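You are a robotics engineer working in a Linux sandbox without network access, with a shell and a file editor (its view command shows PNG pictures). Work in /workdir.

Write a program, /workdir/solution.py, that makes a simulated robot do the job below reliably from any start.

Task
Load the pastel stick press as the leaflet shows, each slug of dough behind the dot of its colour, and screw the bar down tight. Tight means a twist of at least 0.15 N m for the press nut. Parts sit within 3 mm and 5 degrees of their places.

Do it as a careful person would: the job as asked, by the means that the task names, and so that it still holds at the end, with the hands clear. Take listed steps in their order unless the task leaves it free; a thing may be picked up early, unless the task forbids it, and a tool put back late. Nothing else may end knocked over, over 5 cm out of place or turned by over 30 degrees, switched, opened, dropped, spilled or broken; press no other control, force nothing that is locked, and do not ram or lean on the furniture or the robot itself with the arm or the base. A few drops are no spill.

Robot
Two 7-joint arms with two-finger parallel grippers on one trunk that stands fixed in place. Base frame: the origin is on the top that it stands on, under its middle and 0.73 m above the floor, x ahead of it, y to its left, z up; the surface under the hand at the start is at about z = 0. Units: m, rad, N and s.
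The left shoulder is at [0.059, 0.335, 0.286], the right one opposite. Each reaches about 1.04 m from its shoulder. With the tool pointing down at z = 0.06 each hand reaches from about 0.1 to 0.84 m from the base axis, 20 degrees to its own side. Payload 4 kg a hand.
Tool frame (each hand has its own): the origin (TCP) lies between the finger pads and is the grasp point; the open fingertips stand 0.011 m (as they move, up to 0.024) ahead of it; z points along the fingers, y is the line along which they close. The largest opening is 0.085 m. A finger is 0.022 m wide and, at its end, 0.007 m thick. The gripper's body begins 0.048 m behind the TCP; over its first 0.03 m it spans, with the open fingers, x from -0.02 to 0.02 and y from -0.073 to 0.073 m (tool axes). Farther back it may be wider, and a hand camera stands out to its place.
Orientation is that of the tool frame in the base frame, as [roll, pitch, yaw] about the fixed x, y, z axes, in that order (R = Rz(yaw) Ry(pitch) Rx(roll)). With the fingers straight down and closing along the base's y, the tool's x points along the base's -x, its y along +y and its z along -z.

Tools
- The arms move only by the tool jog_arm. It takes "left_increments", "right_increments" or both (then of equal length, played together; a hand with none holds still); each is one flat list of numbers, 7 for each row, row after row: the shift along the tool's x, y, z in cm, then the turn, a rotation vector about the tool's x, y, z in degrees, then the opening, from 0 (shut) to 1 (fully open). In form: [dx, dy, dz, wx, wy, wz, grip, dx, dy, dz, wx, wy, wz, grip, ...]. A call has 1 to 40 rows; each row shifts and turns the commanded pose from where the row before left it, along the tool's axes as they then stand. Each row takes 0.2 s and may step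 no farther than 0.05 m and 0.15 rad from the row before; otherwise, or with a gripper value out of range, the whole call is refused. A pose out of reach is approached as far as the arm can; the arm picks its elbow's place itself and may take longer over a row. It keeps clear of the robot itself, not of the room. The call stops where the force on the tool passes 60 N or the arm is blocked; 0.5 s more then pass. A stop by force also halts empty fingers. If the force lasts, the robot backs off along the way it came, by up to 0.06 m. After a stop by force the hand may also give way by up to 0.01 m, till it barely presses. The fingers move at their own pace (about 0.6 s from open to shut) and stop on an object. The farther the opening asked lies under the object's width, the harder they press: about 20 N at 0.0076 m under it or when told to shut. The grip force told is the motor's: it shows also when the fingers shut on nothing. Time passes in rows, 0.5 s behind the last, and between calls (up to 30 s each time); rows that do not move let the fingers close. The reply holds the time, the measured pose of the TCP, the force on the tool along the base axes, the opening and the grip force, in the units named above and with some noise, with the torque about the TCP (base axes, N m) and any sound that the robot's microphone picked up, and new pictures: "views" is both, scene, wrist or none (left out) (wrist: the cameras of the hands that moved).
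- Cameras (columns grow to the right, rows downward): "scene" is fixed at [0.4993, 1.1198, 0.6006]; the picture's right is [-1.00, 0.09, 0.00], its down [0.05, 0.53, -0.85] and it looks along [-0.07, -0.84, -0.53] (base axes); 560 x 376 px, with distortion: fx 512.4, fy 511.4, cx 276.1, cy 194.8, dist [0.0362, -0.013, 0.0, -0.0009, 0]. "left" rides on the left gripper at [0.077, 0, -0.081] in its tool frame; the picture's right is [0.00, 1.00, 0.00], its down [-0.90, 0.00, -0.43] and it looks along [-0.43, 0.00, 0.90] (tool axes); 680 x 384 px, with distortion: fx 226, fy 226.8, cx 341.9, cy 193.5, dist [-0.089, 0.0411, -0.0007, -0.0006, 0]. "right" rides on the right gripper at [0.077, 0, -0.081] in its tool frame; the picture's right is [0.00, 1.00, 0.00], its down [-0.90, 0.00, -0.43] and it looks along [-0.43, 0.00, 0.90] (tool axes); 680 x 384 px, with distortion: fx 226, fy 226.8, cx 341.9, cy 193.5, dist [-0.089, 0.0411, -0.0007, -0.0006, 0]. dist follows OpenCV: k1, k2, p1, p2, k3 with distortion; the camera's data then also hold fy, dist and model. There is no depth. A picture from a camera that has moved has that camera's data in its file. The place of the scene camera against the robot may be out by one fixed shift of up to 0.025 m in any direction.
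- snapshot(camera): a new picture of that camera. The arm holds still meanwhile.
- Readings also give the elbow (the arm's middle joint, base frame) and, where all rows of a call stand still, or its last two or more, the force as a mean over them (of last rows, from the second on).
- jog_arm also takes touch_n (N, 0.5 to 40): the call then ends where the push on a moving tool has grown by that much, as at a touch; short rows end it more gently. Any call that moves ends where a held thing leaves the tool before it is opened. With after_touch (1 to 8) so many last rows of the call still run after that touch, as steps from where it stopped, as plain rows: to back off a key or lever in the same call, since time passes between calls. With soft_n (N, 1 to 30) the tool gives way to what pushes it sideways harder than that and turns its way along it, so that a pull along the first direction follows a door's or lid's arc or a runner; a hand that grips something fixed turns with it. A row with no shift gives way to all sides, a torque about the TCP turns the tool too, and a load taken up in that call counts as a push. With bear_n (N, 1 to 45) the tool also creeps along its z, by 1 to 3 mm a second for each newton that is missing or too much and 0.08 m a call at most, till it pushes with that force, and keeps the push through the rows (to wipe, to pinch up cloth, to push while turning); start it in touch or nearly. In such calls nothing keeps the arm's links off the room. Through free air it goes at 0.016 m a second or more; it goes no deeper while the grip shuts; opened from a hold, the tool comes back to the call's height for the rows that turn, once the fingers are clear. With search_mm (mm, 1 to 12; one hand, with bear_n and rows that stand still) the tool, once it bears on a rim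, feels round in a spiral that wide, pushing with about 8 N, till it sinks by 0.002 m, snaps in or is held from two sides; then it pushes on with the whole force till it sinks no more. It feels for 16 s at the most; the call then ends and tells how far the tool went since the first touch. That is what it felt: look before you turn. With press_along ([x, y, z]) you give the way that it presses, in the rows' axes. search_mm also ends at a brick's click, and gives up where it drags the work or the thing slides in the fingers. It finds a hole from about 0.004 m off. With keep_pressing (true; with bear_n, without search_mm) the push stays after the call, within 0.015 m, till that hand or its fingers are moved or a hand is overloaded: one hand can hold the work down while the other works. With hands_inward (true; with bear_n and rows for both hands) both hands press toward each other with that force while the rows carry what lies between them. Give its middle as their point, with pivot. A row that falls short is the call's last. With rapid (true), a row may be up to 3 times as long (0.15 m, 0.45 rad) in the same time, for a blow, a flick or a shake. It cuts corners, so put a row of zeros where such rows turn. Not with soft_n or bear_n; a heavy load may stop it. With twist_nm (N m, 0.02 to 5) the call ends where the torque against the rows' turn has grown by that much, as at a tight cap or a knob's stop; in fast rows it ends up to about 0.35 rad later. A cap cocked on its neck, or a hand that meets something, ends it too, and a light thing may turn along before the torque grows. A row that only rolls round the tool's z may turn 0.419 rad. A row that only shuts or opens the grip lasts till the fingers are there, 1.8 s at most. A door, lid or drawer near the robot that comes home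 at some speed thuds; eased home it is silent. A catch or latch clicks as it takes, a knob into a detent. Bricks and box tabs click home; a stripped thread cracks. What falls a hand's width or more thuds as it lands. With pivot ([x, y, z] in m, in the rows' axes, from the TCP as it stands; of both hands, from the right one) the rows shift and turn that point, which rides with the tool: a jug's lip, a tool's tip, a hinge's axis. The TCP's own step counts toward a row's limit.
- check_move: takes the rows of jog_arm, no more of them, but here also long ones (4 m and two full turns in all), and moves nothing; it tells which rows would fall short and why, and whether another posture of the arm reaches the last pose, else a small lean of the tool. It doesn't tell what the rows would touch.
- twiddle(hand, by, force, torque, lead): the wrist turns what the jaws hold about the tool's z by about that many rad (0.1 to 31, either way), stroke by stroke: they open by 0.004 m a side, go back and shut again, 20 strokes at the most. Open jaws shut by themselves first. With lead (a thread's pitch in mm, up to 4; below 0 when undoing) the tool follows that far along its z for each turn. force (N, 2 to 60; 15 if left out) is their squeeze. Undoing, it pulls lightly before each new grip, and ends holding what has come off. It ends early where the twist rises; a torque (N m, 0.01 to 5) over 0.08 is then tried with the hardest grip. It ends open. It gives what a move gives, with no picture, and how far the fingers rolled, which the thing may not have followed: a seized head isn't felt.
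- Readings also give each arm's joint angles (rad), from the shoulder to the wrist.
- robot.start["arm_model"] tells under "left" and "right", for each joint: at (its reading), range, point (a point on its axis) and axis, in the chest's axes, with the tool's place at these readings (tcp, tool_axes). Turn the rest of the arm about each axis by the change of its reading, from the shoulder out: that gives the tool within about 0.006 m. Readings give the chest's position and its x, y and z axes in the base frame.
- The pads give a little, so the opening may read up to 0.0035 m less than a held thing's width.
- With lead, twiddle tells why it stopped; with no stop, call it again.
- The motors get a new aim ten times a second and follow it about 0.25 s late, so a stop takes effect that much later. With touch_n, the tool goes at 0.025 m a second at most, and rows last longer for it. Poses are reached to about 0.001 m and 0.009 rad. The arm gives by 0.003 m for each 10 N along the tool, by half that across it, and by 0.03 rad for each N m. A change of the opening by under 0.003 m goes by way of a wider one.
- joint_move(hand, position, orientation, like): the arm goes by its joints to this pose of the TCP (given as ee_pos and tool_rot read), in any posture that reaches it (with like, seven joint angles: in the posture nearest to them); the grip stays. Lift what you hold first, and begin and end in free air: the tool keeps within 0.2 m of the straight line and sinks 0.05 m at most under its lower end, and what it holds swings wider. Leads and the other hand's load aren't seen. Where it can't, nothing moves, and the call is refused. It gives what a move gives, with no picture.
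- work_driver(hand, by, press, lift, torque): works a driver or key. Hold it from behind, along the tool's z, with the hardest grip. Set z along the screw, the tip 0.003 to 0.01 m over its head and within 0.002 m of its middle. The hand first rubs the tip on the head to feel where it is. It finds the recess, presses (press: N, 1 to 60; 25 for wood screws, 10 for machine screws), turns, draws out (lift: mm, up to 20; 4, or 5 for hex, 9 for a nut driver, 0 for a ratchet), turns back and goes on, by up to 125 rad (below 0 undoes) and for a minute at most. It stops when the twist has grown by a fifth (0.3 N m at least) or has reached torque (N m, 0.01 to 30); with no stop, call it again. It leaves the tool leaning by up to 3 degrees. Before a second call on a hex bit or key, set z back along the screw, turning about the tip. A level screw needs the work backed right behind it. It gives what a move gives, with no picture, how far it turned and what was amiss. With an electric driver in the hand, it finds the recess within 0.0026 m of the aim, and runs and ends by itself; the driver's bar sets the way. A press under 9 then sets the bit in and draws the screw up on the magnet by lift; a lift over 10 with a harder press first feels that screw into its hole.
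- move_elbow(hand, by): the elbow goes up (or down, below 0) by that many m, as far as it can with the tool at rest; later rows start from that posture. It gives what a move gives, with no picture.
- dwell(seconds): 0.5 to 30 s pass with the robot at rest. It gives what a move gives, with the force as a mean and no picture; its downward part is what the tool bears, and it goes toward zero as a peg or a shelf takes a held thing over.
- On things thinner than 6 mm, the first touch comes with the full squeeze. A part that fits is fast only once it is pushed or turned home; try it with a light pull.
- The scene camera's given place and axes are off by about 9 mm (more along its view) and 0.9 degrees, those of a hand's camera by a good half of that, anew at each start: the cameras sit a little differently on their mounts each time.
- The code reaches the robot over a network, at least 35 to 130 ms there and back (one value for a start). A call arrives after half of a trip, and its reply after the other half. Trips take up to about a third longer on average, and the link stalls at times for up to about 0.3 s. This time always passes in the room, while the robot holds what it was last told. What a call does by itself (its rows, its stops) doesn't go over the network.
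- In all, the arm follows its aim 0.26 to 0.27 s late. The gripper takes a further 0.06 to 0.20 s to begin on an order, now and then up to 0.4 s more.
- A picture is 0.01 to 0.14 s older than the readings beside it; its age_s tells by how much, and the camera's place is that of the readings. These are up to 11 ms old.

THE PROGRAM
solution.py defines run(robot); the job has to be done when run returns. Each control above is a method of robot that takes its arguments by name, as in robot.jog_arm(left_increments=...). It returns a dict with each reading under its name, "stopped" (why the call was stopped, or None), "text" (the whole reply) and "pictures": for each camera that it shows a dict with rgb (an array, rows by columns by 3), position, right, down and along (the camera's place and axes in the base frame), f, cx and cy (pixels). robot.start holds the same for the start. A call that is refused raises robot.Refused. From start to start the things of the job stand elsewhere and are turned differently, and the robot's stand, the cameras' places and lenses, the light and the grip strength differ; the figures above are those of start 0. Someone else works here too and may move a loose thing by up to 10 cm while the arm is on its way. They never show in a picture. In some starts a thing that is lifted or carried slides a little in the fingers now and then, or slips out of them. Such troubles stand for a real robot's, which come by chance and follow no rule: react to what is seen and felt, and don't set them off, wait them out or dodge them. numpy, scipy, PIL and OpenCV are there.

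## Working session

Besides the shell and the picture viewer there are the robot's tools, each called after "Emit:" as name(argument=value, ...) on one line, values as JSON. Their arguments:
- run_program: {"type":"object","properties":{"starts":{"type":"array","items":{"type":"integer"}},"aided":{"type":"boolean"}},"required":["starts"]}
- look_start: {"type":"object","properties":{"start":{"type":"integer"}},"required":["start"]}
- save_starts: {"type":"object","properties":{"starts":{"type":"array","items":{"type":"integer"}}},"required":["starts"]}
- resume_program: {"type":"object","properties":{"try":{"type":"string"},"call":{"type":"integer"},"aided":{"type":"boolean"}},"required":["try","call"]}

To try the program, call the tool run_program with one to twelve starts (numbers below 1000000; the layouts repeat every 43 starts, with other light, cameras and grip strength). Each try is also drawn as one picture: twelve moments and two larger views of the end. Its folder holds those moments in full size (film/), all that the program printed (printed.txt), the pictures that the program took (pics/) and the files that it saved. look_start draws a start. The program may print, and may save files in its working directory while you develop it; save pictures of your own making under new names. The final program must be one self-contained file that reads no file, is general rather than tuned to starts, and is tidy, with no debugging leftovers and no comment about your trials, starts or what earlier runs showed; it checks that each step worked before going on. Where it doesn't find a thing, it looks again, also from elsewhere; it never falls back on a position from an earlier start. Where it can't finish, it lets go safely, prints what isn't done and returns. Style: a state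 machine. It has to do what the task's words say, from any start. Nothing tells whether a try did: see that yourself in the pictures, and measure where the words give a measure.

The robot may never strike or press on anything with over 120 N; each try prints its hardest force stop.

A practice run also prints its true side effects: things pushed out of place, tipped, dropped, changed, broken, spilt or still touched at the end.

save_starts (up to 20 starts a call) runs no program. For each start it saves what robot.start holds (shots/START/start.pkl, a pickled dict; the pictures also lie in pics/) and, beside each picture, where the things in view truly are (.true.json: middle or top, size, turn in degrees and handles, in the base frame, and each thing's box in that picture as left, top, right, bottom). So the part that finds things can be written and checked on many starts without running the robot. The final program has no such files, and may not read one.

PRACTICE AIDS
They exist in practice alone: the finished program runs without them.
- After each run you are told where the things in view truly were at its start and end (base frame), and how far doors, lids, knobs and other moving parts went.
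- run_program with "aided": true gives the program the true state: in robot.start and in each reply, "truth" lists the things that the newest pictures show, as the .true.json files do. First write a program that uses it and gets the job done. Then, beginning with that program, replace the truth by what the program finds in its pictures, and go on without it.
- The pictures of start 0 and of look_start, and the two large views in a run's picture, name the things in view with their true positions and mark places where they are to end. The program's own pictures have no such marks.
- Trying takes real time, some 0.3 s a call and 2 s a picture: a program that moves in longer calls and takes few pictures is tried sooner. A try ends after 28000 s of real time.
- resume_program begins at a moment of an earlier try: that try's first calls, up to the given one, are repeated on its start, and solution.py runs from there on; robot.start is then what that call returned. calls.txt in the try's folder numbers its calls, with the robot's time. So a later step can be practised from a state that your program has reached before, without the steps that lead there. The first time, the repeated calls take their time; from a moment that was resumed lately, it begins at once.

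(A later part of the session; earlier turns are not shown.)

Emit:
run_program(starts=[9,12,14,17,19,21,22,23], aided=true)

```text
start 9: the program ran to its end; ended at 1590 s after 547 calls; force stops 0; side effects: none; picture: runs/027_start9/film.png
truly, at the start (base frame, m): press base middle [0.466, 0.418, 0.067], turned -139.0 degrees; mould tube middle [0.757, 0.566, 0.03], turned 176.0 degrees; pastel dough slug middle [0.657, 0.575, 0.024], turned -135.0 degrees; rammer middle [0.366, 0.078, 0.022], turned 122.0 degrees; mould tube middle [0.751, 0.401, 0.03], turned 152.0 degrees; pastel dough slug middle [0.569, 0.552, 0.024], turned -135.0 degrees; rammer middle [0.297, 0.436, 0.022], turned 45.0 degrees; mould tube middle [0.368, 0.464, 0.03], turned 87.0 degrees; pastel dough slug middle [0.606, 0.589, 0.024], turned -135.0 degrees; rammer middle [0.261, 0.338, 0.022], turned -159.0 degrees; mould tube middle [0.792, 0.486, 0.03], turned -157.0 degrees; pastel dough slug middle [0.643, 0.626, 0.024], turned -135.0 degrees; rammer middle [0.307, 0.082, 0.022], turned -112.0 degrees; mould tube middle [0.504, 0.605, 0.03], turned 11.0 degrees; pastel dough slug middle [0.62, 0.538, 0.024], turned -135.0 degrees; rammer middle [0.459, 0.138, 0.022], turned -39.0 degrees
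truly, at the end (base frame, m): press base middle [0.466, 0.418, 0.067], turned -139.0 degrees; mould tube middle [0.41, 0.368, 0.046], turned 34.0 degrees; pastel dough slug middle [0.523, 0.468, 0.042], turned -139.0 degrees; rammer middle [0.495, 0.443, 0.084], turned 118.0 degrees; mould tube middle [0.466, 0.418, 0.046], turned 152.0 degrees; pastel dough slug middle [0.494, 0.444, 0.042], turned -123.0 degrees; rammer middle [0.466, 0.418, 0.084], turned 42.0 degrees; mould tube middle [0.495, 0.444, 0.046], turned 82.0 degrees; pastel dough slug middle [0.466, 0.418, 0.042], turned -146.0 degrees; rammer middle [0.438, 0.393, 0.084], turned -148.0 degrees; mould tube middle [0.438, 0.393, 0.046], turned -175.0 degrees; pastel dough slug middle [0.438, 0.393, 0.042], turned -150.0 degrees; rammer middle [0.523, 0.468, 0.084], turned 64.0 degrees; mould tube middle [0.524, 0.469, 0.046], turned -100.0 degrees; pastel dough slug middle [0.41, 0.368, 0.042], turned -140.0 degrees; rammer middle [0.409, 0.368, 0.084], turned 67.0 degrees
insert: the guide plate has left the fingers
search: no guide plate is in view and in reach
search: no guide plate is in view and in reach
insert: the rammer has left the fingers
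insert: the nut has left the fingers
Not done: tightening the nuts

start 12: the program ran to its end; ended at 1494 s after 558 calls; force stops 0; side effects: none; picture: runs/027_start12/film.png
truly, at the start (base frame, m): press base middle [0.47, 0.403, 0.067], turned -137.0 degrees; mould tube middle [0.721, 0.548, 0.034], turned -135.0 degrees; pastel dough slug middle [0.637, 0.584, 0.024], turned -133.0 degrees; rammer middle [0.348, 0.414, 0.022], turned 57.0 degrees; mould tube middle [0.782, 0.402, 0.03], turned -93.0 degrees; pastel dough slug middle [0.55, 0.558, 0.024], turned -133.0 degrees; rammer middle [0.407, 0.458, 0.022], turned -169.0 degrees; mould tube middle [0.744, 0.581, 0.03], turned -144.0 degrees; pastel dough slug middle [0.585, 0.596, 0.024], turned -133.0 degrees; rammer middle [0.266, 0.455, 0.022], turned 126.0 degrees; mould tube middle [0.398, 0.524, 0.03], turned -145.0 degrees; pastel dough slug middle [0.621, 0.634, 0.024], turned -133.0 degrees; rammer middle [0.212, 0.159, 0.022], turned -86.0 degrees; mould tube middle [0.857, 0.392, 0.03], turned 149.0 degrees; pastel dough slug middle [0.601, 0.546, 0.024], turned -133.0 degrees; rammer middle [0.3, 0.057, 0.022], turned -87.0 degrees
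truly, at the end (base frame, m): press base middle [0.47, 0.403, 0.067], turned -137.0 degrees; mould tube middle [0.498, 0.429, 0.046], turned -134.0 degrees; pastel dough slug middle [0.525, 0.454, 0.042], turned 30.0 degrees; rammer middle [0.526, 0.454, 0.084], turned 55.0 degrees; mould tube middle [0.47, 0.403, 0.046], turned -96.0 degrees; pastel dough slug middle [0.498, 0.43, 0.042], turned -140.0 degrees; rammer middle [0.499, 0.429, 0.084], turned -171.0 degrees; mould tube middle [0.442, 0.377, 0.046], turned -161.0 degrees; pastel dough slug middle [0.47, 0.403, 0.042], turned -134.0 degrees; rammer middle [0.443, 0.377, 0.084], turned 124.0 degrees; mould tube middle [0.526, 0.455, 0.046], turned 110.0 degrees; pastel dough slug middle [0.443, 0.378, 0.042], turned -133.0 degrees; rammer middle [0.47, 0.402, 0.084], turned 48.0 degrees; mould tube middle [0.415, 0.352, 0.046], turned -20.0 degrees; pastel dough slug middle [0.414, 0.352, 0.042], turned -133.0 degrees; rammer middle [0.415, 0.351, 0.084], turned -62.0 degrees
insert: the red slug has left the fingers
insert: the rammer has left the fingers
set_down: the rammer has left the fingers
insert: the bar has left the fingers
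Not done: tightening the nuts

start 14: the program ran to its end; ended at 1615 s after 576 calls; force stops 0; side effects: none; picture: runs/027_start14/film.png
truly, at the start (base frame, m): press base middle [0.487, 0.504, 0.067], turned -134.0 degrees; mould tube middle [0.406, 0.712, 0.03], turned 161.0 degrees; pastel dough slug middle [0.692, 0.675, 0.024], turned -129.0 degrees; rammer middle [0.221, 0.47, 0.022], turned -92.0 degrees; mould tube middle [0.773, 0.529, 0.03], turned 137.0 degrees; pastel dough slug middle [0.608, 0.643, 0.024], turned -129.0 degrees; rammer middle [0.424, 0.159, 0.022], turned 105.0 degrees; mould tube middle [0.371, 0.605, 0.03], turned 179.0 degrees; pastel dough slug middle [0.64, 0.684, 0.024], turned -129.0 degrees; rammer middle [0.351, 0.186, 0.022], turned 88.0 degrees; mould tube middle [0.559, 0.728, 0.03], turned 166.0 degrees; pastel dough slug middle [0.673, 0.724, 0.024], turned -129.0 degrees; rammer middle [0.269, 0.273, 0.022], turned -111.0 degrees; mould tube middle [0.437, 0.598, 0.03], turned 50.0 degrees; pastel dough slug middle [0.66, 0.635, 0.024], turned -129.0 degrees; rammer middle [0.259, 0.369, 0.022], turned 85.0 degrees
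truly, at the end (base frame, m): press base middle [0.487, 0.504, 0.067], turned -134.0 degrees; mould tube middle [0.54, 0.559, 0.046], turned 41.0 degrees; pastel dough slug middle [0.54, 0.56, 0.042], turned -127.0 degrees; rammer middle [0.514, 0.532, 0.084], turned -91.0 degrees; mould tube middle [0.435, 0.45, 0.046], turned 19.0 degrees; pastel dough slug middle [0.514, 0.531, 0.042], turned 155.0 degrees; rammer middle [0.435, 0.449, 0.084], turned -134.0 degrees; mould tube middle [0.461, 0.477, 0.046], turned -180.0 degrees; pastel dough slug middle [0.488, 0.505, 0.042], turned -121.0 degrees; rammer middle [0.54, 0.559, 0.084], turned -106.0 degrees; mould tube middle [0.488, 0.504, 0.046], turned 165.0 degrees; pastel dough slug middle [0.461, 0.477, 0.042], turned -119.0 degrees; rammer middle [0.487, 0.504, 0.084], turned -65.0 degrees; mould tube middle [0.514, 0.532, 0.046], turned 52.0 degrees; pastel dough slug middle [0.435, 0.45, 0.042], turned -115.0 degrees; rammer middle [0.461, 0.477, 0.084], turned 116.0 degrees
insert: the guide plate has left the fingers
insert: the yellow slug has left the fingers
insert: the purple slug has left the fingers
search: no rammer is in view and in reach
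insert: the bar has left the fingers
insert: the nut has left the fingers
Not done: tightening the nuts

start 17: the program ran to its end; ended at 1169 s after 455 calls; force stops 0; side effects: none; picture: runs/027_start17/film.png
truly, at the start (base frame, m): press base middle [0.495, -0.238, 0.067], turned 63.0 degrees; mould tube middle [0.524, -0.672, 0.03], turned 156.0 degrees; pastel dough slug middle [0.611, -0.561, 0.024], turned 130.0 degrees; rammer middle [0.257, -0.084, 0.022], turned 34.0 degrees; mould tube middle [0.505, -0.75, 0.03], turned 70.0 degrees; pastel dough slug middle [0.596, -0.472, 0.024], turned 130.0 degrees; rammer middle [0.33, -0.236, 0.022], turned 159.0 degrees; mould tube middle [0.593, -0.339, 0.03], turned -172.0 degrees; pastel dough slug middle [0.629, -0.512, 0.024], turned 130.0 degrees; rammer middle [0.127, -0.258, 0.022], turned -12.0 degrees; mould tube middle [0.705, -0.498, 0.03], turned -170.0 degrees; pastel dough slug middle [0.663, -0.551, 0.024], turned 130.0 degrees; rammer middle [0.363, -0.183, 0.022], turned 161.0 degrees; mould tube middle [0.667, -0.336, 0.03], turned 76.0 degrees; pastel dough slug middle [0.578, -0.521, 0.024], turned 130.0 degrees; rammer middle [0.373, -0.357, 0.022], turned 162.0 degrees
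truly, at the end (base frame, m): press base middle [0.495, -0.238, 0.067], turned 63.0 degrees; mould tube middle [0.513, -0.204, 0.046], turned 160.0 degrees; pastel dough slug middle [0.461, -0.305, 0.042], turned 145.0 degrees; rammer middle [0.512, -0.204, 0.084], turned -9.0 degrees; mould tube middle [0.53, -0.17, 0.046], turned 91.0 degrees; pastel dough slug middle [0.478, -0.272, 0.042], turned 147.0 degrees; rammer middle [0.478, -0.272, 0.084], turned 146.0 degrees; pastel dough slug middle [0.496, -0.238, 0.042], turned 148.0 degrees; rammer middle [0.53, -0.17, 0.084], turned 6.0 degrees; mould tube middle [0.461, -0.305, 0.046], turned -151.0 degrees; pastel dough slug middle [0.513, -0.204, 0.042], turned 147.0 degrees; rammer middle [0.495, -0.238, 0.084], turned 148.0 degrees; pastel dough slug middle [0.53, -0.17, 0.042], turned 147.0 degrees; rammer middle [0.461, -0.305, 0.084], turned 165.0 degrees; yoke plate middle [0.496, -0.238, 0.051], turned -117.0 degrees; pressure bar middle [0.495, -0.239, 0.113], turned -117.0 degrees
insert: the right arm stopped: stopped in row 21 (right hand): the held thing left the tool; the commanded pose is now the measured one
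insert: the red slug has left the fingers
insert: the bar has left the fingers
Not done: tightening the nuts

start 19: the program ran to its end; ended at 974 s after 403 calls; force stops 0; side effects: none; picture: runs/027_start19/film.png
truly, at the start (base frame, m): press base middle [0.463, 0.477, 0.067], turned -135.0 degrees; mould tube middle [0.402, 0.651, 0.03], turned 3.0 degrees; pastel dough slug middle [0.576, 0.731, 0.024], turned -132.0 degrees; rammer middle [0.269, 0.515, 0.022], turned -104.0 degrees; mould tube middle [0.424, 0.563, 0.03], turned 123.0 degrees; pastel dough slug middle [0.49, 0.703, 0.024], turned -132.0 degrees; rammer middle [0.434, 0.206, 0.022], turned -89.0 degrees; mould tube middle [0.776, 0.498, 0.03], turned 126.0 degrees; pastel dough slug middle [0.524, 0.742, 0.024], turned -132.0 degrees; rammer middle [0.281, 0.426, 0.022], turned 83.0 degrees; mould tube middle [0.366, 0.552, 0.03], turned -64.0 degrees; pastel dough slug middle [0.559, 0.781, 0.024], turned -132.0 degrees; rammer middle [0.224, 0.324, 0.022], turned -151.0 degrees; mould tube middle [0.397, 0.517, 0.03], turned 34.0 degrees; pastel dough slug middle [0.541, 0.692, 0.024], turned -132.0 degrees; rammer middle [0.303, 0.474, 0.022], turned -53.0 degrees
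truly, at the end (base frame, m): press base middle [0.463, 0.477, 0.067], turned -135.0 degrees; mould tube middle [0.517, 0.531, 0.046], turned -117.0 degrees; pastel dough slug middle [0.518, 0.531, 0.042], turned -128.0 degrees; rammer middle [0.463, 0.477, 0.084], turned -104.0 degrees; mould tube middle [0.491, 0.504, 0.046], turned 122.0 degrees; pastel dough slug middle [0.49, 0.505, 0.042], turned -129.0 degrees; rammer middle [0.517, 0.531, 0.084], turned -90.0 degrees; mould tube middle [0.41, 0.424, 0.046], turned 21.0 degrees; pastel dough slug middle [0.463, 0.476, 0.042], turned -124.0 degrees; rammer middle [0.436, 0.45, 0.084], turned 98.0 degrees; mould tube middle [0.463, 0.477, 0.046], turned -110.0 degrees; pastel dough slug middle [0.436, 0.45, 0.042], turned -123.0 degrees; rammer middle [0.409, 0.423, 0.084], turned -107.0 degrees; mould tube middle [0.436, 0.45, 0.046], turned 32.0 degrees; pastel dough slug middle [0.41, 0.424, 0.042], turned -131.0 degrees; rammer middle [0.491, 0.504, 0.084], turned -86.0 degrees
insert: the guide plate has left the fingers
Not done: tightening the nuts

start 21: the program ran to its end; ended at 1182 s after 461 calls; force stops 0; side effects: none; picture: runs/027_start21/film.png
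truly, at the start (base frame, m): press base middle [0.428, 0.442, 0.067], turned -135.0 degrees; mould tube middle [0.722, 0.602, 0.03], turned 153.0 degrees; pastel dough slug middle [0.624, 0.595, 0.024], turned -136.0 degrees; rammer middle [0.39, 0.162, 0.022], turned 94.0 degrees; mould tube middle [0.699, 0.532, 0.034], turned -135.0 degrees; pastel dough slug middle [0.536, 0.573, 0.024], turned -136.0 degrees; rammer middle [0.148, 0.167, 0.022], turned 85.0 degrees; mould tube middle [0.752, 0.419, 0.03], turned -132.0 degrees; pastel dough slug middle [0.574, 0.609, 0.024], turned -136.0 degrees; rammer middle [0.165, 0.252, 0.022], turned -134.0 degrees; mould tube middle [0.684, 0.438, 0.03], turned 107.0 degrees; pastel dough slug middle [0.611, 0.646, 0.024], turned -136.0 degrees; rammer middle [0.249, 0.332, 0.022], turned -95.0 degrees; mould tube middle [0.491, 0.784, 0.03], turned 14.0 degrees; pastel dough slug middle [0.587, 0.558, 0.024], turned -136.0 degrees; rammer middle [0.366, 0.599, 0.022], turned -172.0 degrees
truly, at the end (base frame, m): press base middle [0.428, 0.442, 0.067], turned -135.0 degrees; mould tube middle [0.374, 0.388, 0.046], turned 31.0 degrees; rammer middle [0.455, 0.469, 0.084], turned 94.0 degrees; mould tube middle [0.455, 0.469, 0.046], turned -135.0 degrees; pastel dough slug middle [0.455, 0.469, 0.042], turned -108.0 degrees; rammer middle [0.401, 0.415, 0.084], turned 176.0 degrees; mould tube middle [0.401, 0.415, 0.046], turned -121.0 degrees; pastel dough slug middle [0.428, 0.442, 0.042], turned -138.0 degrees; rammer middle [0.373, 0.388, 0.084], turned -88.0 degrees; mould tube middle [0.427, 0.442, 0.046], turned 107.0 degrees; pastel dough slug middle [0.401, 0.415, 0.042], turned -137.0 degrees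; rammer middle [0.428, 0.442, 0.084], turned -95.0 degrees; pastel dough slug middle [0.375, 0.388, 0.042], turned -137.0 degrees; yoke plate middle [0.428, 0.442, 0.051], turned 45.0 degrees; pressure bar middle [0.428, 0.441, 0.113], turned -135.0 degrees; press nut middle [0.507, 0.521, 0.135], turned 135.0 degrees
insert: the guide plate has left the fingers
insert: the nut has left the fingers
insert: the nut has left the fingers
Not done: tightening the nuts

start 22: the program ran to its end; ended at 1204 s after 474 calls; force stops 0; side effects: none; picture: runs/027_start22/film.png
truly, at the start (base frame, m): press base middle [0.43, 0.473, 0.067], turned 96.0 degrees; mould tube middle [0.795, 0.478, 0.03], turned 76.0 degrees; pastel dough slug middle [0.66, 0.568, 0.024], turned -133.0 degrees; rammer middle [0.458, 0.196, 0.022], turned 36.0 degrees; mould tube middle [0.466, 0.711, 0.03], turned 136.0 degrees; pastel dough slug middle [0.573, 0.543, 0.024], turned -133.0 degrees; rammer middle [0.24, 0.295, 0.022], turned -112.0 degrees; mould tube middle [0.712, 0.402, 0.03], turned -39.0 degrees; pastel dough slug middle [0.608, 0.581, 0.024], turned -133.0 degrees; rammer middle [0.29, 0.245, 0.022], turned 111.0 degrees; mould tube middle [0.756, 0.417, 0.03], turned -58.0 degrees; pastel dough slug middle [0.644, 0.618, 0.024], turned -133.0 degrees; rammer middle [0.435, 0.133, 0.022], turned 177.0 degrees; mould tube middle [0.551, 0.719, 0.03], turned -169.0 degrees; pastel dough slug middle [0.624, 0.53, 0.024], turned -133.0 degrees; rammer middle [0.361, 0.319, 0.022], turned -64.0 degrees
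truly, at the end (base frame, m): press base middle [0.43, 0.473, 0.067], turned 96.0 degrees; mould tube middle [0.422, 0.549, 0.046], turned 157.0 degrees; pastel dough slug middle [0.438, 0.399, 0.042], turned -131.0 degrees; rammer middle [0.434, 0.436, 0.084], turned -4.0 degrees; mould tube middle [0.437, 0.398, 0.046], turned 67.0 degrees; pastel dough slug middle [0.435, 0.436, 0.042], turned -128.0 degrees; rammer middle [0.426, 0.511, 0.084], turned -30.0 degrees; mould tube middle [0.43, 0.473, 0.046], turned -7.0 degrees; pastel dough slug middle [0.43, 0.473, 0.042], turned 167.0 degrees; rammer middle [0.43, 0.473, 0.084], turned -93.0 degrees; mould tube middle [0.426, 0.511, 0.046], turned -36.0 degrees; pastel dough slug middle [0.426, 0.512, 0.042], turned 131.0 degrees; rammer middle [0.437, 0.398, 0.084], turned -102.0 degrees; mould tube middle [0.434, 0.436, 0.046], turned -161.0 degrees; pastel dough slug middle [0.422, 0.549, 0.042], turned -131.0 degrees; rammer middle [0.422, 0.549, 0.084], turned -83.0 degrees
insert: the blue slug has left the fingers
insert: the rammer has left the fingers
Not done: tightening the nuts

start 23: the program ran to its end; ended at 1200 s after 452 calls; force stops 0; side effects: none; picture: runs/027_start23/film.png
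truly, at the start (base frame, m): press base middle [0.276, 0.485, 0.067], turned 147.0 degrees; mould tube middle [0.445, 0.555, 0.03], turned -77.0 degrees; pastel dough slug middle [0.619, 0.612, 0.024], turned -141.0 degrees; rammer middle [0.18, 0.378, 0.022], turned 88.0 degrees; mould tube middle [0.684, 0.448, 0.03], turned 164.0 degrees; pastel dough slug middle [0.529, 0.599, 0.024], turned -141.0 degrees; rammer middle [0.397, 0.348, 0.022], turned 59.0 degrees; mould tube middle [0.517, 0.664, 0.03], turned 125.0 degrees; pastel dough slug middle [0.57, 0.632, 0.024], turned -141.0 degrees; rammer middle [0.502, 0.493, 0.022], turned 165.0 degrees; mould tube middle [0.455, 0.613, 0.03], turned 45.0 degrees; pastel dough slug middle [0.61, 0.665, 0.024], turned -141.0 degrees; rammer middle [0.237, 0.316, 0.022], turned 141.0 degrees; mould tube middle [0.735, 0.524, 0.03], turned -77.0 degrees; pastel dough slug middle [0.579, 0.58, 0.024], turned -141.0 degrees; rammer middle [0.373, 0.149, 0.022], turned -77.0 degrees
truly, at the end (base frame, m): press base middle [0.276, 0.485, 0.067], turned 147.0 degrees; mould tube middle [0.308, 0.464, 0.046], turned -81.0 degrees; pastel dough slug middle [0.34, 0.443, 0.042], turned -131.0 degrees; rammer middle [0.244, 0.506, 0.084], turned -124.0 degrees; mould tube middle [0.244, 0.506, 0.046], turned 170.0 degrees; pastel dough slug middle [0.307, 0.464, 0.042], turned -131.0 degrees; rammer middle [0.308, 0.464, 0.084], turned 56.0 degrees; mould tube middle [0.34, 0.443, 0.046], turned 107.0 degrees; pastel dough slug middle [0.276, 0.485, 0.042], turned -131.0 degrees; rammer middle [0.212, 0.526, 0.084], turned 82.0 degrees; mould tube middle [0.276, 0.485, 0.046], turned 40.0 degrees; pastel dough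 slug middle [0.244, 0.505, 0.042], turned -129.0 degrees; rammer middle [0.275, 0.486, 0.084], turned 124.0 degrees; mould tube middle [0.212, 0.526, 0.046], turned 100.0 degrees; pastel dough slug middle [0.212, 0.526, 0.042], turned -129.0 degrees; rammer middle [0.339, 0.444, 0.084], turned 55.0 degrees
insert: the rammer has left the fingers
insert: the nut has left the fingers
Not done: tightening the nuts
```

```bash
cd /workdir; ls; ls dev dev/src; wc -l dev/src/*; cat dev/build.py
```

```text
dev
pics
runs
shots
solution.py
start0
tmp
dev:
build.py
calls.py
data.py
ed.py
harness.py
hooks.py
lib.py
measure.py
mini.py
mlp.py
mont.py
nuts.sh
par.sh
show.sh
src
truth.py
tv.py

dev/src:
00_head.py
10_geometry.py
12_shapes.py
13_steps.py
15_camera.py
16_fit.py
17_chart.py
18_find.py
19_bench.py
20_arm.py
25_plan.py
30_job.py
    26 dev/src/00_head.py
   113 dev/src/10_geometry.py
   161 dev/src/12_shapes.py
    28 dev/src/13_steps.py
   124 dev/src/15_camera.py
    89 dev/src/16_fit.py
    40 dev/src/17_chart.py
   219 dev/src/18_find.py
   274 dev/src/19_bench.py
   208 dev/src/20_arm.py
   316 dev/src/25_plan.py
   483 dev/src/30_job.py
  2081 total
import sys,glob
# build.py final | dev [extra.py]
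s=''.join(open(f).read().rstrip()+'\n\n\n' for f in sorted(glob.glob('/workdir/dev/src/*.py'))).rstrip()+'\n'
if sys.argv[1]=='dev':
    s+=open('/workdir/dev/harness.py').read()+open('/workdir/dev/hooks.py').read()
    for f in sys.argv[2:]: s+=open(f).read()
compile(s,'s','exec');open('/workdir/solution.py','w').write(s);print(len(s.split('\n')),'lines')
```

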